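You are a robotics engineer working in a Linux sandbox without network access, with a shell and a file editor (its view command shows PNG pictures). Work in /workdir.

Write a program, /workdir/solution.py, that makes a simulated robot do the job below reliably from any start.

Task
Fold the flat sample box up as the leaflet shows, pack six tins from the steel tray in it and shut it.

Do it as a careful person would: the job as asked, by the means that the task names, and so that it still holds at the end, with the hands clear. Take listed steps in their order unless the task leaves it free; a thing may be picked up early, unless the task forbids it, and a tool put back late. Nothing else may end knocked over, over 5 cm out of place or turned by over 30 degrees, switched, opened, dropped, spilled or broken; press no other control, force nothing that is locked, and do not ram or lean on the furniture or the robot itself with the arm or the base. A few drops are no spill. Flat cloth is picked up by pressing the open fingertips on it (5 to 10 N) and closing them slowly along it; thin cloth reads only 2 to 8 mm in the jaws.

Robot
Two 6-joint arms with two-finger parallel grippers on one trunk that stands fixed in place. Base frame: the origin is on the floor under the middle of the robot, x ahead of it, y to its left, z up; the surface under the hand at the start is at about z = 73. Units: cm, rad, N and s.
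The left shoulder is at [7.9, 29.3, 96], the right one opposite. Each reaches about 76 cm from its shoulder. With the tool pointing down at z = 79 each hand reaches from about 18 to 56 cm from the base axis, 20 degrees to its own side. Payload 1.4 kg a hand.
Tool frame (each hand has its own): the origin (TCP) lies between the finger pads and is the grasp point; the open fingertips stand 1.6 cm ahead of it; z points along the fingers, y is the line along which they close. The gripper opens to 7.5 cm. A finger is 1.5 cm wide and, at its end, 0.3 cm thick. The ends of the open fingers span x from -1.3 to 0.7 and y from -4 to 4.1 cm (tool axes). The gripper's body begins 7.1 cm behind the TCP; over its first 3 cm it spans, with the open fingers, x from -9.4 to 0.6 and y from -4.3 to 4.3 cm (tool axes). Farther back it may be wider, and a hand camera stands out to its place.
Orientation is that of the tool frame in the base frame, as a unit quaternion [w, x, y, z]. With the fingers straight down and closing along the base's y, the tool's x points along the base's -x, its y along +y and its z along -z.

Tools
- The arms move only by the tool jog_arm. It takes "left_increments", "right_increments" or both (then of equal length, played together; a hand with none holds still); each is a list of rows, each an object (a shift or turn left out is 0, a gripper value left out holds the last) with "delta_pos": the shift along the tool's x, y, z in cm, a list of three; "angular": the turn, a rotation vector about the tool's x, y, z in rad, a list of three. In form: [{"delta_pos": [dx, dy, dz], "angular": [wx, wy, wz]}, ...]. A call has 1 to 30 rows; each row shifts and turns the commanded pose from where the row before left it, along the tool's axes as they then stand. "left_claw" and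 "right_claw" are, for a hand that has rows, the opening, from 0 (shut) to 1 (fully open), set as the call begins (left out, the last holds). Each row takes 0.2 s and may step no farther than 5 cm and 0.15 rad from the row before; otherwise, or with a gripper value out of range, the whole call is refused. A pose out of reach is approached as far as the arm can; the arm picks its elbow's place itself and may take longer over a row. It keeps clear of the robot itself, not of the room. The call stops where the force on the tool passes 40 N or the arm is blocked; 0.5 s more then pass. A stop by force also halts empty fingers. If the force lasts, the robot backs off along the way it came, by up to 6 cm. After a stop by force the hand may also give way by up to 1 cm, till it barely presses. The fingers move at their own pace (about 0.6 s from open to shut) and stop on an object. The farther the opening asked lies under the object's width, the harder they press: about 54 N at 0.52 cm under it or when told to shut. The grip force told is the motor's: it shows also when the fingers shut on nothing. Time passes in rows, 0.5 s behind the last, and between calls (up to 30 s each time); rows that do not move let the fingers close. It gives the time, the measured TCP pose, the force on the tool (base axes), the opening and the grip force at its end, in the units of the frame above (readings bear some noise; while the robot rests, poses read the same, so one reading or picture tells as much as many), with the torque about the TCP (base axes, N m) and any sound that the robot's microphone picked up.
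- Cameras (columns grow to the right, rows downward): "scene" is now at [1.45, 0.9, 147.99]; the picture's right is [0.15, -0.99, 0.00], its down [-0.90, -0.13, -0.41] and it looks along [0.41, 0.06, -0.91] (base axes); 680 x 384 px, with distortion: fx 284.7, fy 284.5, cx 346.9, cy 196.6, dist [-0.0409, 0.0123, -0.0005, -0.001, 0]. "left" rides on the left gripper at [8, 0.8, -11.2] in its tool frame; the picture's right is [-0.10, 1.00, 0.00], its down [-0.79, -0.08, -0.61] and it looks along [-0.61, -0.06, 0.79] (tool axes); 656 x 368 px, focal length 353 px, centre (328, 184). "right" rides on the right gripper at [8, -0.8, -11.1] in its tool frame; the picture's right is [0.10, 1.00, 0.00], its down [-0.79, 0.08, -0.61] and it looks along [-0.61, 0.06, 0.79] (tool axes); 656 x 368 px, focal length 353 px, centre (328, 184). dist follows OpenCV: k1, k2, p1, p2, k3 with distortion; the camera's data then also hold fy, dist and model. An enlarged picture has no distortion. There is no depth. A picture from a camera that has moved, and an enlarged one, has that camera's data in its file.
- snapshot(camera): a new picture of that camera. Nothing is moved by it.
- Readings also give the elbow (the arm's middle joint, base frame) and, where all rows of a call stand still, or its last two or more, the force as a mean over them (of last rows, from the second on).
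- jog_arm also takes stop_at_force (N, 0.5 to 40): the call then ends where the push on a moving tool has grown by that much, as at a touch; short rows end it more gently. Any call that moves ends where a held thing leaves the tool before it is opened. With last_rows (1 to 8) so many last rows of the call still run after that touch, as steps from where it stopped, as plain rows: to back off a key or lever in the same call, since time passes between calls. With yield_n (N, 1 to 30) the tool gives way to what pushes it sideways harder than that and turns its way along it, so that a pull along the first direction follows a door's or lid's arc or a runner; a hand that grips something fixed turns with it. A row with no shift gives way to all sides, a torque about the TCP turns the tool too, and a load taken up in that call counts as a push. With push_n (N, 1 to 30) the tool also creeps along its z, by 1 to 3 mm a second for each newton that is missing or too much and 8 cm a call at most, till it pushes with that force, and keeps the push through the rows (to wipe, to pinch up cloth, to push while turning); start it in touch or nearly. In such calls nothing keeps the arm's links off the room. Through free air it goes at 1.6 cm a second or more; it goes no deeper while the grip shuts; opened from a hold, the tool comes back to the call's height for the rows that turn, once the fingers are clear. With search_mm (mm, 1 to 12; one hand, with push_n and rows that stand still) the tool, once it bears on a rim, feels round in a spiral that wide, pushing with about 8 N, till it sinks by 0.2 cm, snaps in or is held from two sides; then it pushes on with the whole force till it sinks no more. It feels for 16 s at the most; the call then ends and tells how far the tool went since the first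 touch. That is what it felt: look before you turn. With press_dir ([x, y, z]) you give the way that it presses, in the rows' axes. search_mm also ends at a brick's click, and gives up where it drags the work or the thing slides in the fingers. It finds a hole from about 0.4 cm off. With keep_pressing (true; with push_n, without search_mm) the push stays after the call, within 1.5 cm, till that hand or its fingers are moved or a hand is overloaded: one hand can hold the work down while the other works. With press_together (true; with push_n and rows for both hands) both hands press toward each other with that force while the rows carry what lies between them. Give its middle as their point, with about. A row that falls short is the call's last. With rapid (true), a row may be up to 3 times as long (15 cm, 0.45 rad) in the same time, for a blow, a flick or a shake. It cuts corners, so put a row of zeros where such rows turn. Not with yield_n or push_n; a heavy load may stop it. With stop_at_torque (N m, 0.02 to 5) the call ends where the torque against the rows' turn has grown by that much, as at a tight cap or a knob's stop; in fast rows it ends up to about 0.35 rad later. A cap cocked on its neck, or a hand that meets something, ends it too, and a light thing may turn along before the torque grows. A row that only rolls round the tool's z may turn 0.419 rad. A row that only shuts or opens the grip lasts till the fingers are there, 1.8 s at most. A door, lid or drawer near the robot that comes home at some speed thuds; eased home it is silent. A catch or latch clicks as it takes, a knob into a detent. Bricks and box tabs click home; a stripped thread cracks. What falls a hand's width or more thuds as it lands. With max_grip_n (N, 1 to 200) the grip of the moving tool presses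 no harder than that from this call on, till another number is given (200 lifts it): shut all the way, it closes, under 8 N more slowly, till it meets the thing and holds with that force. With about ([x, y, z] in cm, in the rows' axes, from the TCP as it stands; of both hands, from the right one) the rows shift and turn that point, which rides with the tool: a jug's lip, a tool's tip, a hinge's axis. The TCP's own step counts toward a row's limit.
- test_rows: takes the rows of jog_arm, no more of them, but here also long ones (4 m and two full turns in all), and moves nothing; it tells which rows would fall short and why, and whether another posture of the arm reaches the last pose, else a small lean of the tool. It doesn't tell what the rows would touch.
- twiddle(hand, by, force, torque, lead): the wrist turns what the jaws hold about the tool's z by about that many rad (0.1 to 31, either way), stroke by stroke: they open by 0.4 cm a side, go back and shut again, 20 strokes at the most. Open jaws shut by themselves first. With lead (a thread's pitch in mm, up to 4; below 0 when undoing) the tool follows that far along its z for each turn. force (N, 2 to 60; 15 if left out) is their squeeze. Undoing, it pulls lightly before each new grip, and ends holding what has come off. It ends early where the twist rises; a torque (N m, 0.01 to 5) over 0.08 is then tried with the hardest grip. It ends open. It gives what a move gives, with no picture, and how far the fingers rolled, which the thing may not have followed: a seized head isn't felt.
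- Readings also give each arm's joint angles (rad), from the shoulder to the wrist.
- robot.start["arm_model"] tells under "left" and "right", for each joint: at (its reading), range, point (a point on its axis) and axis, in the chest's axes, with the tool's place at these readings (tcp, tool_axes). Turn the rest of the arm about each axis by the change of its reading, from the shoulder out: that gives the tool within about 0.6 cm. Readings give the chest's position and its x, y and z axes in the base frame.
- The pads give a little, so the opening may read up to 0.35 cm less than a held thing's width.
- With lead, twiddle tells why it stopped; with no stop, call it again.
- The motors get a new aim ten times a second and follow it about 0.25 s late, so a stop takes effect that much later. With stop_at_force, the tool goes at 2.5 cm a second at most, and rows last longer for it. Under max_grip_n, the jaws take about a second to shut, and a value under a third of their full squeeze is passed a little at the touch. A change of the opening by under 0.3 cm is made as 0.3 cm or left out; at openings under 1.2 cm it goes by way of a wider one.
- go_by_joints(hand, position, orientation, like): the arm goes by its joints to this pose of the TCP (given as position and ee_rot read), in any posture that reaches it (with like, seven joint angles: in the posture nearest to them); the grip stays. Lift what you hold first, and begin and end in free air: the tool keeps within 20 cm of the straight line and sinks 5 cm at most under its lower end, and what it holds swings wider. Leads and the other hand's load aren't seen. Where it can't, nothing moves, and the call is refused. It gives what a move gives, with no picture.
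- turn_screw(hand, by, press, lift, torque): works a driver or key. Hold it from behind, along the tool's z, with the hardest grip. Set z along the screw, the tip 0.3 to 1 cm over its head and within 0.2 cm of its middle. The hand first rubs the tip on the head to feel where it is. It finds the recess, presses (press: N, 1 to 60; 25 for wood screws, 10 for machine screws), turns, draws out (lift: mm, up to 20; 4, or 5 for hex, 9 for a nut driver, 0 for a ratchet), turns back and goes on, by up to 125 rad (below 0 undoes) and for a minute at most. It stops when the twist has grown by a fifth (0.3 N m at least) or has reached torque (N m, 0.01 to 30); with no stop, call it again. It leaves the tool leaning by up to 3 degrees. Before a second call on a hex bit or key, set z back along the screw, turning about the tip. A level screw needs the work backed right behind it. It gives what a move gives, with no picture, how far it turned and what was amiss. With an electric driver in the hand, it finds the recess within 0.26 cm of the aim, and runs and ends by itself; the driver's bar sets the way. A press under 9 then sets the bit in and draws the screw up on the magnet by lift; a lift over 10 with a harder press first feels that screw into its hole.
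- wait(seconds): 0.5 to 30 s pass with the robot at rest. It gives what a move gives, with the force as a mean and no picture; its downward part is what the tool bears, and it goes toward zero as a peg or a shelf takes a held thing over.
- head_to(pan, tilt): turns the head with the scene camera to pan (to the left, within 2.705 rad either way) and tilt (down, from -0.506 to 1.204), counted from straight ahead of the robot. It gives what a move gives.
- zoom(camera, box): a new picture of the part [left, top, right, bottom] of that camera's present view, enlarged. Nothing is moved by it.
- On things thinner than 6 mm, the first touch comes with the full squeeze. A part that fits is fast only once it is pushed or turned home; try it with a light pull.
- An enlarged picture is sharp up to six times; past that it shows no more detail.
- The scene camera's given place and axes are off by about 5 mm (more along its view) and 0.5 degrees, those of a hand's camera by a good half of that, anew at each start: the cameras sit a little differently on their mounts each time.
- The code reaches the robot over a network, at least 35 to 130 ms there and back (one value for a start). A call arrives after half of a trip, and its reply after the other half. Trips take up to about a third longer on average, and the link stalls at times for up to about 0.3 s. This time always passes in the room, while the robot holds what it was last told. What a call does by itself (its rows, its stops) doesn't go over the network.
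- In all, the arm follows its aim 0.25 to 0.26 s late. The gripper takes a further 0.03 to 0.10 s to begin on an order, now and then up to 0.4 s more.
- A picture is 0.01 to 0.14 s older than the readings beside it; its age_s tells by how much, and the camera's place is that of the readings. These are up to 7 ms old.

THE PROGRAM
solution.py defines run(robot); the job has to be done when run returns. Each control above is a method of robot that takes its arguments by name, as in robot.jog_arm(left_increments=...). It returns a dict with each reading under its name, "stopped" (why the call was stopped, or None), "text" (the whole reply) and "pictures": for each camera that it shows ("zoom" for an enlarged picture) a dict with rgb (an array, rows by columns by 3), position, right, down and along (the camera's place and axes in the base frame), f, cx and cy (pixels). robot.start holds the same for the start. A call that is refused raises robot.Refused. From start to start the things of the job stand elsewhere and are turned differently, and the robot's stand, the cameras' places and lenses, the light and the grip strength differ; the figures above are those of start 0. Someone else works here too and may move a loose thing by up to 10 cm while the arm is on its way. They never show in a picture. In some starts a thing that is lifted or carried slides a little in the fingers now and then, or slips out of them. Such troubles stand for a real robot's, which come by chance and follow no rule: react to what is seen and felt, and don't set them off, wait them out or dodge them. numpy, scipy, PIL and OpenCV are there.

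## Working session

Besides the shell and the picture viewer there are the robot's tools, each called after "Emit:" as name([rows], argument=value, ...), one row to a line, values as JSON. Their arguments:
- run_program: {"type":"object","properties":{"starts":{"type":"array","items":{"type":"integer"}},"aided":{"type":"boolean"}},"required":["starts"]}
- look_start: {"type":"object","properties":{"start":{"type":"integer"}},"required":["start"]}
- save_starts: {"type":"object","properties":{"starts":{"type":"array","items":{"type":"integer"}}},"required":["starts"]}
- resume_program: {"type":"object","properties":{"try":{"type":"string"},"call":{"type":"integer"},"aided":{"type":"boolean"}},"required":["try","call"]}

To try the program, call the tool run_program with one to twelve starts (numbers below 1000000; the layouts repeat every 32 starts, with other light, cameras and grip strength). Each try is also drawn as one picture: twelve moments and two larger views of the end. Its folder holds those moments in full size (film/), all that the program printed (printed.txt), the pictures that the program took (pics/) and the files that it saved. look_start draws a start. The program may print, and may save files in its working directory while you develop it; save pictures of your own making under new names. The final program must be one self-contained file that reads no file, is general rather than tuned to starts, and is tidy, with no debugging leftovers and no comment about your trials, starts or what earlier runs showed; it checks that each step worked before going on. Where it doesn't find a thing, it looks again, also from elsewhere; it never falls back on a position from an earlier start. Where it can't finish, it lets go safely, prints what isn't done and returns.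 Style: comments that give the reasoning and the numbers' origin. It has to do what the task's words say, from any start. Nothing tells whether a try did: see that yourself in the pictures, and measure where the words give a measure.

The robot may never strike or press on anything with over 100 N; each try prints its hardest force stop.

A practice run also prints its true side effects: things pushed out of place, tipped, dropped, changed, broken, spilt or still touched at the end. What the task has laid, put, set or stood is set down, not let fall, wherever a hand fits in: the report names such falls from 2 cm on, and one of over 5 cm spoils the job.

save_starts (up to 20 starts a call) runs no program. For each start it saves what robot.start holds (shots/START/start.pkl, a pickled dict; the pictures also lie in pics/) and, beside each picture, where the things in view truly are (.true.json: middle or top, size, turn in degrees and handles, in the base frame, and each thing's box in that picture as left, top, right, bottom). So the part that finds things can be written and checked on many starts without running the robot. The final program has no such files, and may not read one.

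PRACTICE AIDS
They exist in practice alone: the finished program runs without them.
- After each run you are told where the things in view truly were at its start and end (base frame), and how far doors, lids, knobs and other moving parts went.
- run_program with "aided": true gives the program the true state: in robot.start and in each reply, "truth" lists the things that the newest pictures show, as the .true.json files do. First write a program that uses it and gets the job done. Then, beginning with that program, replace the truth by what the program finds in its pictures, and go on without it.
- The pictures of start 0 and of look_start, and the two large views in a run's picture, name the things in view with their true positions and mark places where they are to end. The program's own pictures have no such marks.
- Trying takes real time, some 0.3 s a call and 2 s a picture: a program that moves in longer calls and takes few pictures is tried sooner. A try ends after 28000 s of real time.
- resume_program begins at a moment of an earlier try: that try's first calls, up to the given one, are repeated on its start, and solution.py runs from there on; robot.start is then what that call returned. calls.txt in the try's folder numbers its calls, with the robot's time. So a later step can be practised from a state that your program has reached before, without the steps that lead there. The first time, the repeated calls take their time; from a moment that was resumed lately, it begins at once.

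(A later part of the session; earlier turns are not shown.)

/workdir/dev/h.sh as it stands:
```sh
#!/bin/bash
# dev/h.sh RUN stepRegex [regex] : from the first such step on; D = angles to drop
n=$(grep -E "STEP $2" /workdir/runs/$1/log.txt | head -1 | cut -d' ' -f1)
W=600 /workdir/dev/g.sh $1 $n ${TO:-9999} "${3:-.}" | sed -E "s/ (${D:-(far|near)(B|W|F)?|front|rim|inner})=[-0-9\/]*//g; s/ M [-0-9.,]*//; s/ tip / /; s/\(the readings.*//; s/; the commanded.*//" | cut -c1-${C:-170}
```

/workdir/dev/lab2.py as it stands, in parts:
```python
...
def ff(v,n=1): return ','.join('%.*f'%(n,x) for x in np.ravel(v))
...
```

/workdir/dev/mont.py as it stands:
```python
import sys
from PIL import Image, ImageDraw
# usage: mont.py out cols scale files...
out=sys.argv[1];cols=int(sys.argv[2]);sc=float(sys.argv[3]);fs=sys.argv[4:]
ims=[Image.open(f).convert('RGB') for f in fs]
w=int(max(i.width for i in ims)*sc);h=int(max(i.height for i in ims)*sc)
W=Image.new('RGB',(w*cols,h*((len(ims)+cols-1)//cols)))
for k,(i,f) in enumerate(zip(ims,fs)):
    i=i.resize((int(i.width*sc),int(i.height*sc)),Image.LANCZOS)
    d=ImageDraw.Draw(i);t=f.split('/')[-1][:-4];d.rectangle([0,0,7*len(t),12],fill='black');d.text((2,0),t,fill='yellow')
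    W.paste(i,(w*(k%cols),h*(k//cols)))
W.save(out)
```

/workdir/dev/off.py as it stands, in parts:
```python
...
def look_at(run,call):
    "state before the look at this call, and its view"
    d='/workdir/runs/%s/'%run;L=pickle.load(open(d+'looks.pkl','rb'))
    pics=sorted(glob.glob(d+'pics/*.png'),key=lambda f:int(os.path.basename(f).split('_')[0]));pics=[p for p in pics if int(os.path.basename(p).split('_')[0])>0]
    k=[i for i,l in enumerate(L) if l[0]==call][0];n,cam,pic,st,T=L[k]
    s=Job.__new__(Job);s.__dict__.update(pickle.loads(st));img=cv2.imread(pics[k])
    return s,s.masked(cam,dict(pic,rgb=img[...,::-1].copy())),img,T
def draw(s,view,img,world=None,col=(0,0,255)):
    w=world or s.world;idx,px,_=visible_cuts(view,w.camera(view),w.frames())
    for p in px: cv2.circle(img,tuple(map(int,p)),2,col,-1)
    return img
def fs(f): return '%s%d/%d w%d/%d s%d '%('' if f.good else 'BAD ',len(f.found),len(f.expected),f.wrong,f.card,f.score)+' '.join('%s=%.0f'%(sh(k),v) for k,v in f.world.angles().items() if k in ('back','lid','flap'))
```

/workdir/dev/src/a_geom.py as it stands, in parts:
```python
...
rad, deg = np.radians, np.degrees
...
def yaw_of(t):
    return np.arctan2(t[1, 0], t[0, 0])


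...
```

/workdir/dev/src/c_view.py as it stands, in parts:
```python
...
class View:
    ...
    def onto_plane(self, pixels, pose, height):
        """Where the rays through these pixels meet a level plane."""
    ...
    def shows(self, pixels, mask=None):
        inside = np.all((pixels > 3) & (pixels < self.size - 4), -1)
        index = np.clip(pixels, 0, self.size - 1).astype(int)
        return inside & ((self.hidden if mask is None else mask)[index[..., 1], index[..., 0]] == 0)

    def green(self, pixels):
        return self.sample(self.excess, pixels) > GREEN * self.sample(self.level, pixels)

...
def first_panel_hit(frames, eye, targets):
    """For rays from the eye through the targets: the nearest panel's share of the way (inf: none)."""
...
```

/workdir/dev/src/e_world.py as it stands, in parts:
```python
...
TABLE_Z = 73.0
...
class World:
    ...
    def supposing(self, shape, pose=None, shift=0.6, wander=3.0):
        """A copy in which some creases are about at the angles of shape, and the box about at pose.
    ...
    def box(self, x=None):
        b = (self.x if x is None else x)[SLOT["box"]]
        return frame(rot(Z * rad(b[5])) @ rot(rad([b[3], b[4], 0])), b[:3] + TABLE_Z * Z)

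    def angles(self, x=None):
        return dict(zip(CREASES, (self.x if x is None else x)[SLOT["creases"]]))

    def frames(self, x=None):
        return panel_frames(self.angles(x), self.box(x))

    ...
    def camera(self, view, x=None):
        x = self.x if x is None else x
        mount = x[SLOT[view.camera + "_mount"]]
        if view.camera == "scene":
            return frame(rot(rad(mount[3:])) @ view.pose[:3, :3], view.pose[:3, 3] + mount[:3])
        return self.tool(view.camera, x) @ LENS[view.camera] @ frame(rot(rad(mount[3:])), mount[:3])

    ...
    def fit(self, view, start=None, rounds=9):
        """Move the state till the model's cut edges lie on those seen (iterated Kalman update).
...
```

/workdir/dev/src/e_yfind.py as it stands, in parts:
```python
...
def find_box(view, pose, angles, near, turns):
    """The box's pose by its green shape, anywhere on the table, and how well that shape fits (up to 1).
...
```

View /tmp/m.png

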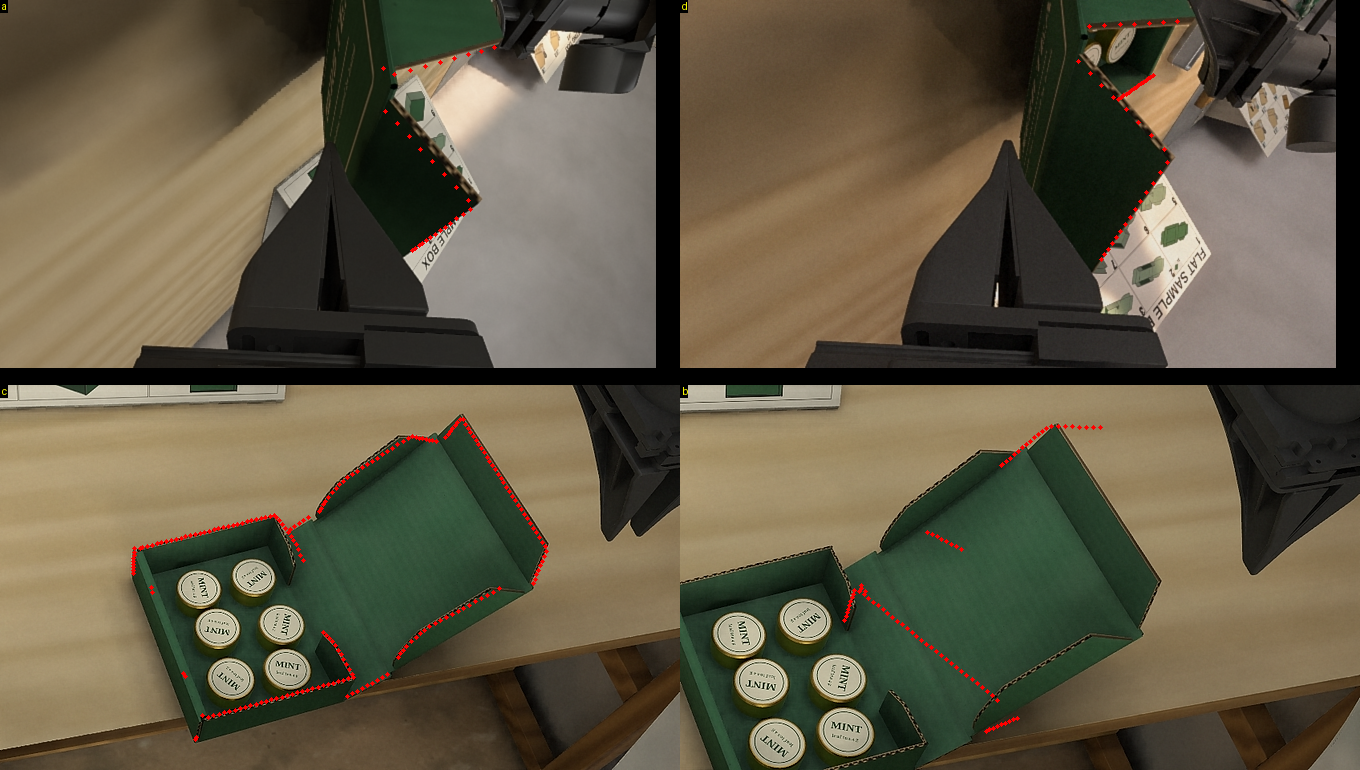

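```bash
cd /workdir && cat dev/src/c_view.py dev/src/e_yfind.py; cat > dev/t.py <<'EOF'
exec(open('/workdir/dev/off.py').read())
s,wide,img,T=look_at('066_start7',874)
before=s.world
placed=[find_box(wide,before.camera(wide),{**before.angles(),**shape},before.box(),np.arange(-64,65,4)) for shape in s.shapes]
s2,close,img2,T=look_at('066_start7',875)
for shape,(pose,sc) in zip(s.shapes,placed):
    f=before.supposing(shape,pose,0.8).fit(close)
    print({k:round(v) for k,v in shape.items()},ff([*pose[:2,3],deg(yaw_of(pose))]),round(sc,2),fs(f))
EOF
python3 dev/t.py
```

```text
# ---------------------------------------------------------------- pictures
class View:
    """One picture, with its camera's pose (camera to base) and lens."""

    def __init__(self, camera, picture):
        self.camera = camera
        self.rgb = np.asarray(picture["rgb"], np.float32)
        r = np.column_stack([picture["right"], picture["down"], picture["along"]])
        self.pose = frame(Rotation.from_matrix(r).as_matrix(), picture["position"])
        self.focal = np.array([picture["f"], picture.get("fy", picture["f"])])
        self.centre = np.array([picture["cx"], picture["cy"]]) - 0.5  # as array indices
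        self.dist = np.array(picture.get("dist", np.zeros(5)), float)
        self.size = np.array(self.rgb.shape[1::-1])
        smooth = cv2.GaussianBlur(self.rgb, (0, 0), 0.7)
        # Green minus red is linear in a mixed pixel, so it places an edge truly;
        # divided by the brightness it tells card (0.2) from wood (-0.07) and greys (0).
        self.excess = smooth[..., 1] - smooth[..., 0]
        self.level = smooth[..., 1] + smooth[..., 0] + 10
        self.hidden = self.bare = np.zeros(self.excess.shape, np.uint8)  # for the card, and for the tins

    def project(self, points, pose):
        local = apply(inverse(pose), points)
        xy = np.clip(local[..., :2] / np.maximum(local[..., 2:], 1e-2), -3, 3)
        if self.dist.any():
            k1, k2, p1, p2, k3 = self.dist
            x, y = xy[..., 0], xy[..., 1]
            r2 = x * x + y * y
            gain = 1 + r2 * (k1 + r2 * (k2 + r2 * k3))
            xy = np.stack([x * gain + 2 * p1 * x * y + p2 * (r2 + 2 * x * x),
                           y * gain + p1 * (r2 + 2 * y * y) + 2 * p2 * x * y], -1)
        return xy * self.focal + self.centre

    def onto_plane(self, pixels, pose, height):
        """Where the rays through these pixels meet a level plane."""
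        xy = (np.asarray(pixels, float).reshape(-1, 2) - self.centre) / self.focal
        if self.dist.any():
            xy = cv2.undistortPoints(xy[:, None], np.eye(3), self.dist)[:, 0]
        rays = np.column_stack([xy, np.ones(len(xy))]) @ pose[:3, :3].T
        eye = pose[:3, 3]
        return eye + rays * ((height - eye[2]) / np.minimum(rays[:, 2:], -1e-3))

    @staticmethod
    def sample(image, pixels):
        at = np.asarray(pixels, np.float32)
        flat = at.reshape(-1, at.shape[-2], 2)
        values = cv2.remap(image, flat[..., 0], flat[..., 1], cv2.INTER_LINEAR, borderMode=cv2.BORDER_REPLICATE)
        return values.reshape(at.shape[:-1] + image.shape[2:])

    def shows(self, pixels, mask=None):
        inside = np.all((pixels > 3) & (pixels < self.size - 4), -1)
        index = np.clip(pixels, 0, self.size - 1).astype(int)
        return inside & ((self.hidden if mask is None else mask)[index[..., 1], index[..., 0]] == 0)

    def green(self, pixels):
        return self.sample(self.excess, pixels) > GREEN * self.sample(self.level, pixels)

    def hide(self, points, pose, grow):
        """Mark the picture of a convex body, given by its corners, as not telling anything."""
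        local = apply(inverse(pose), points)
        if (local[:, 2] > 1).sum() >= 3:
            hull = cv2.convexHull(self.project(points[local[:, 2] > 1], pose).astype(np.int32))
            cv2.fillConvexPoly(self.hidden, hull, 1)
            cv2.polylines(self.hidden, [hull], True, 1, 2 * grow)


GREEN = 0.09  # between the card's 0.2 and the 0.04 that a colour cast gives to grey


def first_panel_hit(frames, eye, targets):
    """For rays from the eye through the targets: the nearest panel's share of the way (inf: none)."""
    nearest = np.full(len(targets), np.inf)
    for name, panel in NET.items():
        back = inverse(frames[name])
        start, rays = apply(back, eye), (targets - eye) @ back[:3, :3].T
        face = CARD if start[2] > CARD / 2 else 0.0
        share = (face - start[2]) / np.where(np.abs(rays[:, 2]) < 1e-9, 1e-9, rays[:, 2])
        hit = (share > 0) & (panel.outside(start + share[:, None] * rays) < 0)
        nearest = np.where(hit, np.minimum(nearest, share), nearest)
    return nearest


def place_cuts(frames, index):
    stack = np.array(list(frames[name] for name in NET))[CUT_PANEL[index]]
    turn = stack[:, :3, :3]
    return [np.einsum("nij,nj->ni", turn, CUT_POINT[index]) + stack[:, :3, 3],
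            np.einsum("nij,nj->ni", turn, CUT_OUT[index]), np.einsum("nij,nj->ni", turn, CUT_FACE[index])]


def visible_cuts(view, pose, frames):
    """The cut edges at which this view should show green turning into something else.

    Gives their indices, pixels and outward directions in the picture. The cut
    itself is brown, so an edge shows against other card too if the cut faces the eye.
    """
    index = np.arange(len(CUT_PANEL))
    points, out, face = place_cuts(frames, index)
    eye = pose[:3, 3]
    sight = unit(eye - points)
    pixels = view.project(points, pose)
    keep = (np.sum(face * sight, 1) > 0.12) & view.shows(pixels)
    index, points, out, face, sight, pixels = (a[keep] for a in (index, points, out, face, sight, pixels))
    along = unit(view.project(points + 0.05 * np.cross(out, face), pose) - pixels + 1e-9)
    normal = np.column_stack([along[:, 1], -along[:, 0]])
    normal *= np.sign(np.sum(normal * (view.project(points + 0.05 * out, pose) - pixels), 1))[:, None]
    distance = np.linalg.norm(eye - points, axis=1)
    pixel_size = distance / view.focal[0]
    unblocked = first_panel_hit(frames, eye, points - 0.1 * out) > 1 - 0.25 / distance
    cut_shows = CARD * np.sum(out * sight, 1) > 1.6 * pixel_size
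    beside = points + (normal @ pose[:3, :2].T) * np.maximum(3 * pixel_size, 0.12)[:, None]
    on_table = np.isinf(first_panel_hit(frames, eye, beside))
    keep = unblocked & (cut_shows | on_table)
    return index[keep], pixels[keep], normal[keep]


def edge_strength(view, pixels, normal, reach):
    """Along each normal, at every pixel within reach: how clearly green ends there (0 to 1)."""
    steps = np.arange(-reach - 3, reach + 4)
    line = pixels[:, None] + steps[None, :, None] * normal[:, None]
    excess, level = view.sample(view.excess, line), view.sample(view.level, line)
    inner = (excess[:, :-6] + excess[:, 1:-5]) / (level[:, :-6] + level[:, 1:-5])
    fall = (excess[:, 2:-4] - excess[:, 4:-2]) / np.minimum(level[:, 1:-5], 400)
    outer = np.minimum(excess[:, 4:-2] / level[:, 4:-2], excess[:, 5:-1] / level[:, 5:-1])
    good = (inner > GREEN) & (outer < 0.7 * inner) & view.shows(line[:, 1:-5]) & view.shows(line[:, 5:-1])
    return np.where(good, np.maximum(fall, 0), 0.0)


def find_edges(view, pixels, normal, reach):
    """The nearest clear end of the green along each normal, each within its reach: pixels, or nan."""
    if not len(pixels):
        return np.zeros(0)
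    widest = int(np.ceil(reach.max())) + 1
    strength = edge_strength(view, pixels, normal, widest)
    peak = (strength[:, 1:-1] >= strength[:, :-2]) & (strength[:, 1:-1] >= strength[:, 2:]) & (strength[:, 1:-1] > 0.035)
    offsets = np.arange(-widest + 1, widest)
    share = np.abs(offsets) / reach[:, None]
    merit = np.where(peak & (share <= 1), np.minimum(strength[:, 1:-1], 0.1) * np.exp(-2 * share ** 2), 0)
    best = merit.argmax(1)
    rows = np.arange(len(best))
    a, b, c = strength[rows, best], strength[rows, best + 1], strength[rows, best + 2]
    fine = np.where((a > 0) & (c > 0), 0.5 * (a - c) / np.minimum(a - 2 * b + c, -1e-6), 0)
    return np.where(merit.max(1) > 0, offsets[best] + fine, np.nan)



# ---------------------------------------------------------------- finding things
TRAY_FLOOR = 0.4  # the tray's floor over the table
TRAY_SLOTS = 7.57 * np.array([[u, v, 0] for u in (-1, 0, 1) for v in (-0.5, 0.5)])  # where its tins stand


def top_view(view, pose, height, corner, size, pitch):
    """The pixels of a level grid (rows along x, columns along y), and the grid's points."""
    cells = np.round(np.divide(size, pitch)).astype(int)
    grid = np.dstack([np.mgrid[:cells[0], :cells[1]].transpose(1, 2, 0) * pitch + corner, np.full(cells, height)])
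    return view.project(grid, pose), grid


def find_box(view, pose, angles, near, turns):
    """The box's pose by its green shape, anywhere on the table, and how well that shape fits (up to 1).

    Standing panels are drawn as they would look at the pose near; turns are degrees from it.
    """
    pitch, half, eye = 0.5, 80, pose[:3, 3]
    pixels, grid = top_view(view, pose, TABLE_Z, (-30, -110), (150, 200), pitch)
    evidence = (np.where(view.green(pixels), 1, -1) * view.shows(pixels)).astype(np.float32)
    best = (-np.inf,)
    for turn in turns:
        box, shape = near @ frame(rot(Z * rad(turn))), np.zeros((2 * half + 1,) * 2, np.float32)
        for name, place in panel_frames(angles, box).items():
            corners = apply(place, np.insert(NET[name].outline, 2, CARD, 1))
            corners = eye + (corners - eye) * (TABLE_Z - eye[2]) / (corners[:, 2:] - eye[2])
            cv2.fillConvexPoly(shape, np.round((corners - box[:3, 3])[:, 1::-1] / pitch + half).astype(np.int32), 1)
        shape = 2 * shape - cv2.dilate(shape, np.ones((9, 9)))  # with a band of table round it
        score = cv2.matchTemplate(evidence, shape, cv2.TM_CCORR) / np.abs(shape).sum()
        row, column = np.unravel_index(score.argmax(), score.shape)
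        best = max(best, (score.max(), turn, frame(box[:3, :3], grid[row + half, column + half])), key=lambda option: option[0])
    return best[2], best[0]


def find_table_edge(view, pose, box):
    """The table's front edge: the last line short of the box at which the picture changes all along.

    Where the robot's own plate hides that edge, the plate's outline is found, which is on the safe side.
    """
    pixels, grid = top_view(view, pose, TABLE_Z, (12, -50), (box[0, 3] - 19, 75), 0.25)
    colour, plain = np.log(view.sample(view.rgb, pixels) + 8), view.shows(pixels, view.bare) & ~view.green(pixels)
    both = plain[4:] & plain[:-4]
    change = (np.minimum(np.linalg.norm(colour[4:] - colour[:-4], axis=2) / 0.35, 1) * both).sum(1) / np.maximum(both.sum(1), 60)
    return grid[np.flatnonzero(change > 0.85 * change.max())[-1], 0, 0] + 0.25


def find_standing(view, pose, frames):
    """What stands behind the box, as the leaflet does: whatever is there that is not of the wood's colour.

    Each is given as a block over all of the table that it hides, as high as the leaflet (27 cm).
    """
    pitch = 0.5
    pixels, grid = top_view(view, pose, TABLE_Z, frames["floor"][:2, 3] + [4, -42], (50, 88), pitch)
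    red, _, blue = cv2.split(np.log(cv2.GaussianBlur(view.sample(view.rgb, pixels), (0, 0), 1) + 10))
    bare = np.isinf(first_panel_hit(frames, pose[:3, 3], grid.reshape(-1, 3))).reshape(red.shape)
    from_card = pitch * cv2.distanceTransform(bare.astype(np.uint8), cv2.DIST_L2, 3)
    shown = view.shows(pixels) & (from_card > 1.5)
    if not np.any(shown & (from_card < 4.5)):
        return []
    wood = np.median((blue - red)[shown & (from_card < 4.5)])
    other = cv2.morphologyEx((shown & (blue - red > wood + 0.16)).astype(np.uint8), cv2.MORPH_OPEN, np.ones((3, 3)))
    count, labels = cv2.connectedComponents(other)
    patches = [(grid[labels == k][:, :2], view.green(pixels)[labels == k].mean()) for k in range(1, count)]
    # The tray and the floor beside the table are pale too, but bear no green pictures of the box.
    return [Slab(cv2.convexHull(points.astype(np.float32))[:, 0], TABLE_Z, TABLE_Z + 27)
            for points, green in patches if len(points) * pitch ** 2 > 30 and green > 0.03]


def find_tray(tins, last=None):
    """The tray's pose by the rows that its tins stand in, and how many of them do; of equal ones, that nearest the last."""
    options = []
    for a, b in permutations(tins, 2):
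        if abs(np.linalg.norm(b - a) - 7.57) < 0.6:
            for yaw, slot in product(np.arctan2(*(b - a)[1::-1]) + np.array([0, np.pi / 2]), TRAY_SLOTS):
                tray = frame(rot(Z * yaw), a - rot(Z * yaw) @ slot)
                misses = cdist(apply(tray, TRAY_SLOTS), tins).min(1)
                moved = 0 if last is None else cdist(apply(tray, TRAY_SLOTS), apply(last, TRAY_SLOTS)).min(1).mean()
                options.append((np.sum(misses < 0.9), -moved - misses[misses < 0.9].mean(), tray))
    count, _, tray = max(options, key=lambda option: option[:2], default=(0, 0, last))
    return tray, count


def find_tins(view, pose, height, corner, size, pitch):
    """The middles of the tins whose lids lie at this height, best first, each with its score (0 to 1).

    A lid's cream label is 2.05 cm in radius. All the way round it has more blue than
    its gold rim, the tray, the table and the card; in shadow it still has a greater share of blue.
    """
    pixels, _ = top_view(view, pose, height, corner, size, pitch)
    shown = view.shows(pixels, view.bare).astype(np.float32)
    red, _, blue = cv2.split(np.log(cv2.GaussianBlur(view.sample(view.rgb, pixels), (0, 0), 0.6) + 10))
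    cues = np.dstack([blue, blue - red])

    def at(image, radius, way):
        move = np.column_stack([np.eye(2), -radius * way[::-1] / pitch])
        return cv2.warpAffine(image, move, image.shape[1::-1])

    plain = np.dstack([cv2.morphologyEx(blue, cv2.MORPH_CLOSE, np.ones((int(0.3 / pitch) * 2 + 1,) * 2)), cues[..., 1]])  # without the print
    falls = []
    for angle in np.linspace(0, 2 * np.pi, 24, endpoint=False):
        way = np.array([np.cos(angle), np.sin(angle)])
        inside = np.minimum(at(plain, 1.0, way), at(plain, 1.7, way))
        fall = (inside - np.minimum(at(cues, 2.2, way), at(cues, 2.2 + 2 * pitch, way))).max(-1)
        seen = np.minimum(*(at(shown, radius, way) for radius in (1.5, 2.5))) > 0.5
        falls.append(np.where(seen, np.clip(fall / 0.25, -1, 1), 0.4))
    score = cv2.GaussianBlur(np.sort(falls, 0)[:12].mean(0), (0, 0), 0.15 / pitch)
    found = []
    while score.max() > 0.5:
        cell = np.array(np.unravel_index(score.argmax(), score.shape))
        cells = np.argwhere(score > 0.9 * score.max())
        middle = cells[np.linalg.norm(cells - cell, axis=1) < 1 / pitch].mean(0)
        found.append((np.r_[corner + middle * pitch, height - TIN_HEIGHT / 2], score.max()))
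        cv2.circle(score, cell[::-1].tolist(), int(4 / pitch), 0, -1)
    return found
{'back': 88, 'lid': 93, 'flap': 87} 49.5,-48.0,10.0 0.7 BAD 13/81 w219/221 s-144 back=89 lid=93 flap=87
{'back': 79, 'lid': 78, 'flap': 80} 49.0,-47.5,10.0 0.67 BAD 9/80 w248/234 s-165 back=79 lid=78 flap=80
{'back': 71, 'lid': 64, 'flap': 73} 47.0,-42.5,-58.0 0.74 BAD 11/70 w194/206 s-132 back=75 lid=71 flap=76
{'back': 62, 'lid': 49, 'flap': 66} 47.5,-41.0,-58.0 0.68 BAD 15/74 w209/231 s-133 back=73 lid=52 flap=65
{'back': 54, 'lid': 35, 'flap': 59} 44.5,-36.0,6.0 0.65 BAD 10/184 w254/427 s-242 back=54 lid=33 flap=59
{'back': 45, 'lid': 20, 'flap': 52} 42.5,-28.5,6.0 0.62 BAD 173/186 w117/520 s87 back=34 lid=10 flap=43
{'back': 37, 'lid': 6, 'flap': 45} 42.0,-23.0,6.0 0.71 BAD 172/186 w118/521 s102 back=35 lid=9 flap=43
{'back': 97, 'lid': 108, 'flap': 94} 50.0,-48.5,10.0 0.7 BAD 30/112 w205/218 s-130 back=101 lid=109 flap=94
{'back': 87, 'lid': 80, 'flap': 85} 49.5,-48.0,10.0 0.68 BAD 8/74 w247/240 s-163 back=82 lid=79 flap=85
{'back': 87, 'lid': 88, 'flap': 45} 49.5,-48.0,10.0 0.7 BAD 13/82 w223/222 s-149 back=89 lid=88 flap=45
{'back': 50, 'lid': 53, 'flap': 45} 46.0,-39.5,14.0 0.67 BAD 13/155 w298/394 s-237 back=46 lid=50 flap=45
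```

```bash
cd /workdir && cat >> dev/off.py <<'EOF'
def sil(s,view,img,world=None):
    w=world or s.world;pose,frames=w.camera(view),w.frames()
    px=np.mgrid[4:view.size[0]:8,4:view.size[1]:8].reshape(2,-1).T;px=px[view.shows(px)]
    card=np.isfinite(first_panel_hit(frames,pose[:3,3],view.onto_plane(px,pose,TABLE_Z)));g=view.green(px[None])[0]
    img=np.clip(255*(img/255.)**0.6,0,255).astype(np.uint8)
    for p,c,k in zip(px,card,g):
        if c!=k: cv2.circle(img,tuple(map(int,p)),2,(0,0,255) if c else (255,0,0),-1)
    return img
EOF
cat > dev/t.py <<'EOF'
exec(open('/workdir/dev/off.py').read())
out=[]
for run,c in (('066_start7',867),('066_start15',739),('066_start1',928),('066_start1',920)):
    s,view,img,T=look_at(run,c)
    for wander in (1.5,4):
        f=s.world.supposing({},s.world.box(),0.6,wander).fit(view);print(run,wander,fs(f),{k:v for k,v in T['a'].items() if k in('back','lid','flap')})
    out.append(draw(s,view,sil(s,view,img,f.world),f.world,(0,255,255)))
    cv2.imwrite('/tmp/%s.png'%'abcd'[len(out)-1],out[-1])
EOF
python3 dev/t.py;  python3 dev/mont.py /tmp/m.png 2 1 /tmp/a.png /tmp/b.png /tmp/c.png /tmp/d.png
```

```text
066_start7 1.5 BAD 26/29 w10/33 s18 back=36 lid=6 flap=44 {'flap': 42.4, 'lid': 10.4}
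066_start7 4 BAD 28/29 w12/36 s20 back=37 lid=6 flap=42 {'flap': 42.4, 'lid': 10.4}
066_start15 1.5 BAD 33/39 w20/61 s18 back=36 lid=6 flap=46 {'flap': 42.4, 'lid': 13.7}
066_start15 4 BAD 35/39 w21/61 s21 back=36 lid=5 flap=43 {'flap': 42.4, 'lid': 13.7}
066_start1 1.5 BAD 17/32 w15/38 s-1 back=36 lid=11 flap=43 {'flap': 33.2, 'lid': 27.3}
066_start1 4 BAD 29/31 w16/43 s17 back=36 lid=12 flap=37 {'flap': 33.2, 'lid': 27.3}
066_start1 1.5 138/192 w34/514 s79 back=38 lid=6 flap=47 {'flap': 33.2, 'lid': 25.5, 'back': 25.5}
066_start1 4 145/193 w36/513 s87 back=39 lid=6 flap=46 {'flap': 33.2, 'lid': 25.5, 'back': 25.5}
```

View /tmp/m.png

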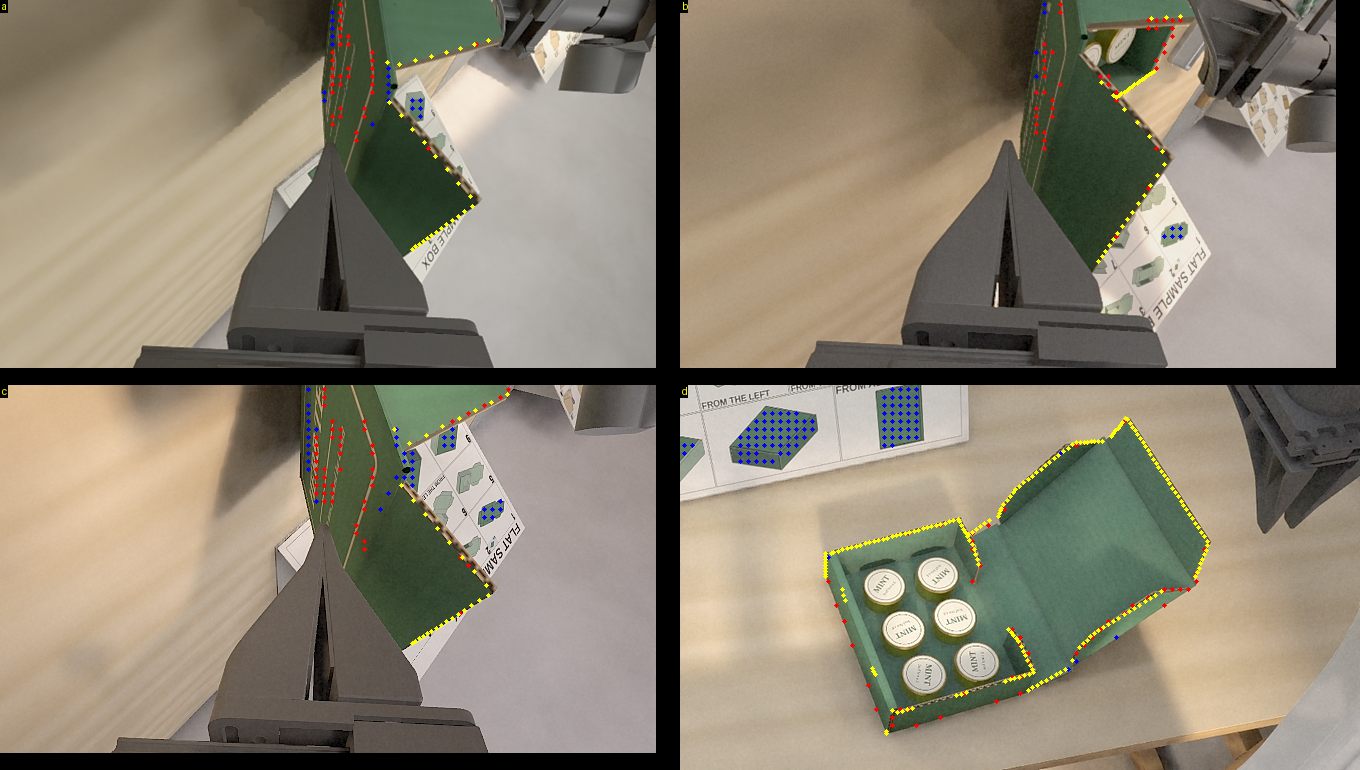

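```bash
cd /workdir && dev/h.sh 066_start8 shutting "PLAN|check|SURV|TROUB|STEP|LOOK|TEXT" | head -24; echo; dev/h.sh 066_start3 shutting | sed -n '16,70p'; cat dev/src/i_tins.py
```

```text
930 STEP shutting the lid t=1252 real=2199
930 PLAN right m-0.6 z 0.2,0.2,-1.0 | at -1,3,4 z 0.2,-0.6,-0.7
933 check l 90/101 w9/257 s77 box 41.9,-19.8,9.8 42.9,-19.9,10.0 flap=53
943 check r 58/63 w2/209 s53 box 41.9,-20.0,9.6 42.9,-19.9,10.0 flap=54/53
956 SURVEY  177/191 w31/531 s153 box 42.1,-19.8,9.8 42.9,-19.9,10.0 back=37/37 flap=47/46
956 STEP shutting the lid t=1300 real=2276
956 PLAN right m-0.8 z 0.5,0.7,-0.5 | at 0,8,7 z 0.2,-0.6,-0.7 | left m0.0 z 0.0,-0.3,-1.0
958 check l 92/104 w6/320 s79 box 42.0,-20.0,10.0 42.9,-19.9,10.0 back=37 flap=47/46
967 check r BAD 24/41 w9/39 s6 box 42.0,-20.0,10.0 43.0,-20.1,10.0 back=37 flap=47/46
967 TROUBLE the box is not as it was ['shut_lid', 'close_lid', 'close', 'push', 'approach', 'check']
975 SURVEY  BAD 15/146 w291/410 s-227 r89 box 42.0,-20.0,10.0 43.0,-20.1,10.0 back=37/37 flap=47/46
978 SURVEY  143/155 w64/417 s102 r-128 box 42.4,-19.9,9.5 43.0,-20.1,10.0 back=37/37 flap=47/46
978 STEP shutting the lid t=1332 real=2337
978 PLAN right m-0.8 z 0.5,0.7,-0.5 | at 0,8,7 z 0.2,-0.6,-0.7 | left m0.0 z 0.0,-0.3,-1.0
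980 check l 92/103 w5/321 s80 box 42.1,-20.1,9.8 43.0,-20.1,10.0 back=37 flap=47/46
991 check r 33/35 w9/30 s25 box 42.2,-19.9,9.4 42.9,-19.9,10.0 back=36 flap=46/46
1001 check l BAD 4/43 w57/145 s-59 box 42.2,-19.9,9.4 42.3,-16.7,10.0 back=89/90 lid=59/44 flap=46/46
1001 TROUBLE the box is not as it was ['shut_lid', 'close_lid', 'close', 'check']
1010 SURVEY  BAD 9/149 w230/415 s-212 r42 box 42.2,-19.9,9.4 41.5,-14.3,4.0 back=89/46 lid=59/21 flap=46/46
1013 SURVEY  BAD 30/101 w285/325 s-164 r79 box 42.2,-19.9,9.4 41.5,-14.3,4.0 back=89/46 lid=59/21 flap=46/46
1016 SURVEY  BAD 11/136 w161/360 s-171 r52 box 42.2,-19.9,9.4 41.5,-14.3,4.0 back=89/46 lid=59/21 flap=46/46
1019 SURVEY  BAD 44/142 w169/398 s-136 r38 box 42.2,-19.9,9.4 41.5,-14.3,4.0 back=89/46 lid=59/21 flap=46/46
1022 SURVEY  BAD 38/137 w263/354 s-165 r79 box 42.2,-19.9,9.4 41.5,-14.3,4.0 back=89/46 lid=59/21 flap=46/46
1025 SURVEY  BAD 76/111 w99/312 s-29 r51 box 42.2,-19.9,9.4 41.5,-14.3,4.0 back=89/46 lid=59/21 flap=46/46

865 r 0.5,-4.0,20.4 z 0.20,-0.55,-0.81 e 0.2,-0.4,-0.3 F -5,-4,-2 w 0.23 32
866 r 0.5,-3.5,20.4 z 0.21,-0.55,-0.81 e 0.4,-0.3,-0.5 F 1,-4,-4 w 0.23 32
867 r 0.3,-22.6,13.8 z 0.20,0.05,-0.98 e 0.1,0.1,-0.3 F -5,4,-3 w 0.23 32
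868 r 0.5,-22.8,13.9 z 0.21,0.05,-0.98 e 0.2,-0.1,-0.2 F -2,2,1 w 2.05 0
869 r 0.6,-23.0,17.6 z 0.21,0.05,-0.98 e 0.3,-0.1,-0.6 F -3,2,-3 w 2.05 0
870 l 0.7,2.3,4.9 z 0.27,-0.61,-0.74 e 0.4,0.1,-0.4 F -1,1,-3 w 0.0 46
872 l -4.5,61.3,24.3 z 0.01,0.00,-1.00 e 0.3,-0.1,-0.1 F 4,2,1 w 0.0 46
873 r -11.4,-22.0,24.0 z 0.00,0.00,-1.00 e 0.4,0.3,-0.3 F 5,-3,1 w 2.05 0
875 SURVEY  180/194 w25/531 s160 box 41.5,-22.2,6.3 42.8,-22.0,7.0 back=37/35 lid=4/6 flap=46/46
875 TINS 6 edge 33.2 tray 59,23,136 stand ['71,-46,95,5'] loose 0 packed ['5.9,2.0', '0.3,2.5', '5.1,-2.9', '-0.3,-2.8', '-5.2,2.5', '-5.8,-3.3']
875 STEP shutting the lid t=1293 real=2288
875 PLAN right m-0.6 z 0.5,0.7,-0.5 | at -0,8,7 z -0.1,-0.7,-0.7 | left m-0.1 z 0.3,-0.2,-1.0
876 l -0.2,7.0,8.7 z -0.07,-0.66,-0.75 e 0.1,0.1,0.0 F -2,1,1 w 0.0 46
877 check l 54/58 w3/154 s49 box 41.4,-22.5,6.2 42.8,-22.0,7.0 back=36 lid=4 flap=46/46
878 l -0.1,6.9,6.2 z -0.07,-0.66,-0.75 e 0.2,0.0,-0.0 F -4,5,2 w 0.0 46
879 l -0.0,6.6,5.8 z -0.08,-0.68,-0.73 e 0.3,-0.3,0.4 F -5,6,5 w 0.0 45
880 l -0.0,6.3,5.4 z -0.08,-0.69,-0.72 e 0.3,-0.5,0.9 F -4,3,6 w 0.0 47
881 l 0.1,6.1,5.4 z -0.08,-0.71,-0.70 e 0.3,-0.6,1.4 F -0,2,9 w 0.0 46
882 l 0.2,6.7,4.8 z -0.06,-0.67,-0.74 e 0.6,-3.5,4.7 F 2,-1,17 w 0.0 46
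883 r -4.2,-23.0,10.8 z 0.50,0.68,-0.54 e 0.1,-0.1,-0.0 F 1,1,2 w 0.0 43
884 check r 24/29 w6/23 s15 box 41.4,-22.9,6.6 42.8,-22.3,7.0 back=35 lid=5/6 flap=46/46
885 r -2.3,-20.8,6.9 z 0.50,0.68,-0.54 e 0.2,-0.2,-0.1 F 1,-4,-0 w 0.0 42
886 r -2.6,-15.3,10.8 z 0.50,0.68,-0.54 e 0.2,-0.2,-0.3 F 2,-5,-1 w 0.0 42
887 r -2.6,-10.9,12.9 z 0.50,0.68,-0.53 e 0.2,-0.2,-0.5 F 3,-6,-3 w 0.0 42
888 r -2.4,-5.9,13.6 z 0.50,0.67,-0.55 e 0.4,-0.1,-0.2 F 3,-5,-1 w 0.0 43
889 r -2.4,-3.6,12.4 z 0.50,0.60,-0.62 e 0.6,-0.2,-0.1 F 3,-6,-1 w 0.0 42
890 r -2.4,-1.8,11.0 z 0.50,0.55,-0.67 e 0.7,-0.3,-0.0 F 4,-4,-0 w 0.0 42
891 l 0.2,13.4,6.5 z -0.07,-0.66,-0.75 e 0.4,0.0,-0.6 F 6,-5,-3 w 0.0 46
892 r -2.4,-0.5,9.7 z 0.51,0.52,-0.69 e 0.7,0.0,0.2 F 0,-2,4 w 0.0 42
893 l -1.8,12.4,7.9 z 0.26,-0.17,-0.95 e 0.4,-0.2,-0.1 F 1,-2,-1 w 0.0 46
894 check l BAD 16/22 w23/78 s0 box 41.4,-22.9,6.6 42.7,-21.7,7.0 back=89/90 lid=59/58 flap=46/46
895 l -1.8,10.0,7.9 z 0.26,-0.18,-0.95 e 0.3,-0.0,-0.1 F -5,9,0 w 0.0 46
896 l -1.9,10.0,7.7 z 0.26,-0.11,-0.96 e 0.5,1.2,-0.5 F -4,13,-1 w 0.0 46
897 l -2.3,9.3,7.6 z 0.25,-0.14,-0.96 e 0.4,1.9,-1.0 F 8,-8,-1 w 0.0 46
898 l -2.3,7.7,7.3 z 0.25,-0.16,-0.95 e 0.2,1.8,-1.0 F -6,16,-2 w 0.0 46
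899 l -2.3,6.8,6.8 z 0.25,-0.18,-0.95 e 0.0,1.5,-0.9 F -6,14,-2 w 0.0 46
900 l -2.2,6.2,6.5 z 0.26,-0.18,-0.95 e -0.1,1.4,-0.7 F 3,-2,1 w 0.0 46
901 r -2.5,-0.5,9.1 z 0.50,0.49,-0.71 e 0.9,-0.2,0.2 F 1,-6,5 w 0.0 42
901 l -2.2,6.7,5.7 z 0.26,-0.15,-0.95 e -0.2,1.8,-0.9 F 3,-2,-0 w 0.0 46
902 r -2.4,-0.1,8.4 z 0.51,0.47,-0.73 e 1.0,-0.2,0.3 F 1,-6,10 w 0.0 42
902 l -2.2,7.1,5.6 z 0.26,-0.14,-0.96 e -0.3,2.5,-1.3 F -6,15,-3 w 0.0 46
903 r -2.4,0.0,7.7 z 0.50,0.45,-0.74 e 1.1,-0.3,0.4 F -1,-6,7 w 0.0 42
903 l -2.3,7.0,5.5 z 0.26,-0.15,-0.95 e -0.4,2.9,-1.7 F 7,-7,-3 w 0.0 46
904 r -2.4,0.1,7.5 z 0.50,0.44,-0.74 e 1.3,-0.3,0.4 F -1,-4,10 w 0.0 43
905 l -2.0,10.2,8.5 z 0.27,-0.16,-0.95 e 0.2,-0.2,-0.3 F 5,-8,-1 w 0.0 46
906 r -2.7,0.4,7.1 z 0.49,0.44,-0.75 e 1.1,-0.1,0.2 F -1,-1,5 w 0.0 42
907 r -2.7,0.6,5.8 z 0.50,0.44,-0.75 e 1.0,-0.1,0.4 F 1,-1,3 w 0.0 43
908 r -2.2,0.5,8.3 z 0.50,0.43,-0.75 e 0.4,-0.1,-0.3 F 1,1,-3 w 0.0 43
909 r -2.2,-4.6,17.2 z 0.50,0.42,-0.75 e 0.3,-0.1,-0.4 F -0,1,-2 w 0.0 42
910 l -4.2,61.7,24.4 z 0.01,0.01,-1.00 e 0.1,-0.1,-0.0 F 4,0,1 w 0.0 46
911 r -11.9,-21.6,24.3 z 0.01,0.00,-1.00 e 0.1,0.2,-0.2 F -0,1,-2 w 0.0 43
913 SURVEY  65/77 w18/163 s50 r1 box 41.4,-21.8,6.2 42.6,-21.5,7.0 back=89/88 lid=93/94 flap=87
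913 TINS 6 edge 33.2 tray 59,23,136 stand ['70,-46,95,5'] loose 0 packed ['5.9,2.0', '0.3,2.5', '5.1,-2.9', '-0.3,-2.8', '-5.2,2.5', '-5.8,-3.3']
913 END real=2394


# ---------------------------------------------------------------- the tins
TIN_OPEN, TIN_LOOSE = 6.6, 5.1  # the opening to take a tin, and to let it go among others
OVER_TINS, OVER_TRAY, OVER_WALLS = 3.3, 5.0, 6.4  # how high a tin is carried, and from where it is looked at


def common_grip(picks, places):
    """The best hand and tilt that are good both to take a tin and to set it down: (merit, (hand, tilt))."""
    return max(((picks[key][0] + places[key][0], key) for key in picks if key in places), default=(-9, None))


class Packer(Hands):
    def tin_grips(self, box, middle, opening, rise):
        """For each hand and tilt about the jaws' line, the best way round to hold a tin here: {(hand, tilt): (merit, pose)}."""
        stages, grips = [Stage(opening, self.folded(box), ("table", "floor", "near back ear", "far back ear"))] * 3, {}
        for tilt in (0, 15, -15, 28, -28, 40, -40):
            turns = np.array([jaw_turn(rot(Z * yaw) @ X, 0, 1, tilt) for yaw in rad(np.arange(0, 360, 10))])
            down = frames_of(turns, middle + (0.3 + abs(tilt) / 200) * Z - turns @ TIN_GRIP)
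            poses = np.stack([frame(p=height * Z) @ down for height in (rise, rise / 2, 0)], 1)
            for hand in HANDS:
                # A negative tilt also lowers the camera, which then sees the lid at a slant.
                found = self.choose(hand, poses, stages, np.full(len(down), max(tilt / 100, -tilt / 60)))
                if found:
                    grips[hand, tilt] = found[0], down[found[1]]
        return grips

    def in_box(self, tin):
        return NET["floor"].outside(apply(inverse(self.world.box()), tin)) < 0

    def plan_spots(self, box):
        """The free spots, each with the grips that are good there whichever others are filled; None if one is out of reach."""
        room, places = self.room, []
        packed, loose = room.packed, room.loose
        spots = np.delete(SPOTS, linear_sum_assignment(cdist(np.reshape(packed, (-1, 3)), SPOTS))[1], 0)
        room.loose = [tin for tin in loose if not self.in_box(tin)]
        for k, spot in enumerate(spots):
            room.packed = [*packed, *np.delete(spots, k, 0)]
            places.append(self.tin_grips(box, apply(box, spot), TIN_LOOSE, OVER_WALLS) if all(places) else {})
        room.packed, room.loose = packed, loose
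        return all(places) and list(zip(spots, places))

    def tins_near(self, view, middle, reach):
        """The tins that a hand's view shows at about this place and height, nearest first."""
        found = find_tins(view, self.world.camera(view), middle[2] + TIN_HEIGHT / 2, middle[:2] - reach - 3, [2 * reach + 6] * 2, 0.1)
        return sorted((at for at, score in found if score > 0.55), key=lambda at: np.linalg.norm(at - middle))

    def opening_for(self, tin):
        return TIN_LOOSE + 0.4 if self.in_box(tin) else TIN_OPEN

    def take_tin(self, tin, hand, pick):
        """Gives the tin's middle in the tool frame."""
        self.park(OTHER[hand])
        self.travel(hand, shifted(pick, OVER_TRAY * Z), self.opening_for(tin))
        seen = self.tins_near(self.snap(hand), tin, 3)
        if not seen:
            raise Trouble("a tin is not where it was")
        pick = shifted(pick, seen[0] - tin)
        self.move(hand, shifted(pick, OVER_TINS * Z), speed=8)
        self.steer({hand: pick})
        if self.force(hand)[2] > 12:
            raise Trouble("a finger came down on something")
        self.set_jaws(hand, 0, 45, rows=5)
        inside = apply(inverse(self.world.tool(hand)), seen[0]) * [1, 0, 1]
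        self.room.loose = [other for other in self.room.loose if other is not tin]
        self.carrying[hand] = pick
        self.move(hand, shifted(pick, OVER_TINS * Z), speed=8)
        self.feel_tin(hand)
        return inside

    def feel_tin(self, hand):
        if not -0.7 < self.world.opening[hand] - 2 * TIN_RADIUS < 0.4:
            del self.carrying[hand]
            raise Trouble("the tin is not in the jaws")

    def carry(self, hand, goal):
        """Take a tin to a pose above the box, level, and no higher than it must go."""
        frames, start = self.world.frames(), self.here(hand)
        poses = np.array([between(start, goal, share) for share in np.linspace(0, 1, 17)])
        tins = poses[:, :3, 3] + poses[:, :3, :3] @ TIN_GRIP
        near_box = NET["floor"].outside(apply(inverse(frames["floor"]), tins)) < 6.5
        poses[:, 2, 3] = np.where(np.maximum.accumulate(near_box), goal[2, 3], start[2, 3])
        stages = [Stage(2 * TIN_RADIUS, frames, other=self.balls(OTHER[hand]))] * len(poses)
        if self.room.spare(hand, poses[None], stages)[0] > 0:
            self.move(hand, poses, speed=16)
        else:
            self.move(hand, shifted(start, (OVER_WALLS - OVER_TINS) * Z))
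            self.travel(hand, goal)
        self.feel_tin(hand)

    def note_packed(self, view):
        """Correct the places of the packed tins that this view shows."""
        box = self.world.box()
        for at in apply(inverse(box), np.reshape(self.tins_near(view, apply(box, SPOTS.mean(0)), 9), (-1, 3))):
            for k, middle in enumerate(self.room.packed):
                if np.linalg.norm(at - middle) < 1.5:
                    self.room.packed[k] = at

    def set_tin(self, hand, inside, spot, place):
        self.carry(hand, shifted(self.world.box() @ place, OVER_WALLS * Z))
        view = self.check(hand)
        self.note_packed(view)
        # The jaws draw a tin a little as they shut, and it may slide in them on the way.
        tool = self.world.tool(hand)
        for seen in self.tins_near(view, apply(tool, inside), 1.5)[:1]:
            if np.linalg.norm(seen - apply(tool, inside)) < 2:
                inside = apply(inverse(tool), seen) * [1, 0, 1]
        for other in self.room.packed:  # give way to a neighbour that stands off its spot
            spot = spot + unit(spot - other) * np.clip(2 * TIN_RADIUS + 0.7 - np.linalg.norm(spot - other), 0, 0.4)
        down = self.world.box() @ shifted(place, spot - apply(place, inside))
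        self.move(hand, [shifted(down, OVER_WALLS * Z), shifted(down, OVER_TINS * Z)], speed=8)
        self.steer({hand: shifted(down, 0.8 * Z)})
        if self.force(hand)[2] > 12:
            raise Trouble("the tin came down on something")
        self.steer({hand: shifted(down, -0.2 * Z)}, speed=5)
        self.feel_tin(hand)
        self.room.packed.append(apply(inverse(self.world.box()) @ self.world.tool(hand), inside) * [1, 1, 0] + spot * Z)
        self.set_jaws(hand, TIN_LOOSE, rows=2)
        del self.carrying[hand]
        self.move(hand, shifted(down, OVER_WALLS * Z), speed=12)

    def put_down(self, hand):
        """Set a tin down outside the box: where it was taken, unless another place has been chosen."""
        pose, here = self.carrying[hand], self.here(hand)
        above = shifted(pose, OVER_TRAY * Z)
        high = max(above[2, 3], here[2, 3], TABLE_Z + OVER_WALLS + 2 if self.in_box(here[:3, 3]) else 0)
        self.move(hand, [shifted(here, (high - here[2, 3]) * Z), shifted(above, (high - above[2, 3]) * Z), shifted(pose, 0.8 * Z)])
        self.steer({hand: shifted(pose, -0.2 * Z)}, speed=5)
        self.set_jaws(hand, TIN_LOOSE + 0.5)
        del self.carrying[hand]
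        self.move(hand, above)

    def pass_on(self, tin, picks, places):
        """Where no hand reaches both a tin and its spot, one sets it on the table for the other. Gives its middle and the grips there."""
        outline = place_cuts(self.world.frames(), slice(None))[0]
        grid = np.array([[x, y, TABLE_Z + TIN_HEIGHT / 2] for x in self.room.edge + np.arange(6, 27, 3) for y in range(-15, 16, 3)])
        for middle in sorted(grid, key=lambda at: np.hypot(at[0] - 38, at[1])):  # both arms work easily about there
            if min(cdist([middle], outline).min(), *(slab.distance(middle) for slab in self.room.obstacles())) > 7 and not self.in_box(middle):
                grips = self.tin_grips(self.world.box(), middle, TIN_OPEN, OVER_TRAY)
                key = common_grip(picks, grips)[1]
                if key and common_grip(grips, places)[1]:
                    hand = key[0]
                    self.take_tin(tin, hand, picks[key][1])
                    self.carry(hand, shifted(grips[key][1], OVER_TRAY * Z))
                    self.carrying[hand] = grips[key][1]
                    self.put_down(hand)
                    self.room.loose.append(middle)
                    return middle, grips
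        raise Trouble("there is no place to pass a tin on")

    def pack(self):
        """Carry the loose tins to the free spots, first any that stands badly in the box, and count them again."""
        self.survey()
        spots = self.arrange(self.plan_spots)
        box = self.world.box()
        tins = [(tin, self.tin_grips(box, tin, self.opening_for(tin), OVER_TRAY)) for tin in self.room.loose]
        tins = sorted((entry for entry in tins if entry[1]), key=lambda entry: not self.in_box(entry[0]))
        if not tins:
            raise Trouble("no loose tin is within reach")
        for n, k in zip(*linear_sum_assignment([[common_grip(picks, places)[0] for _, places in spots] for _, picks in tins], maximize=True)):
            (tin, picks), (spot, places) = tins[n], spots[k]
            if not common_grip(picks, places)[1]:
                tin, picks = self.pass_on(tin, picks, places)
            key = common_grip(picks, places)[1]
            self.set_tin(key[0], self.take_tin(tin, key[0], picks[key][1]), spot, inverse(box) @ places[key][1])
        self.survey()
```

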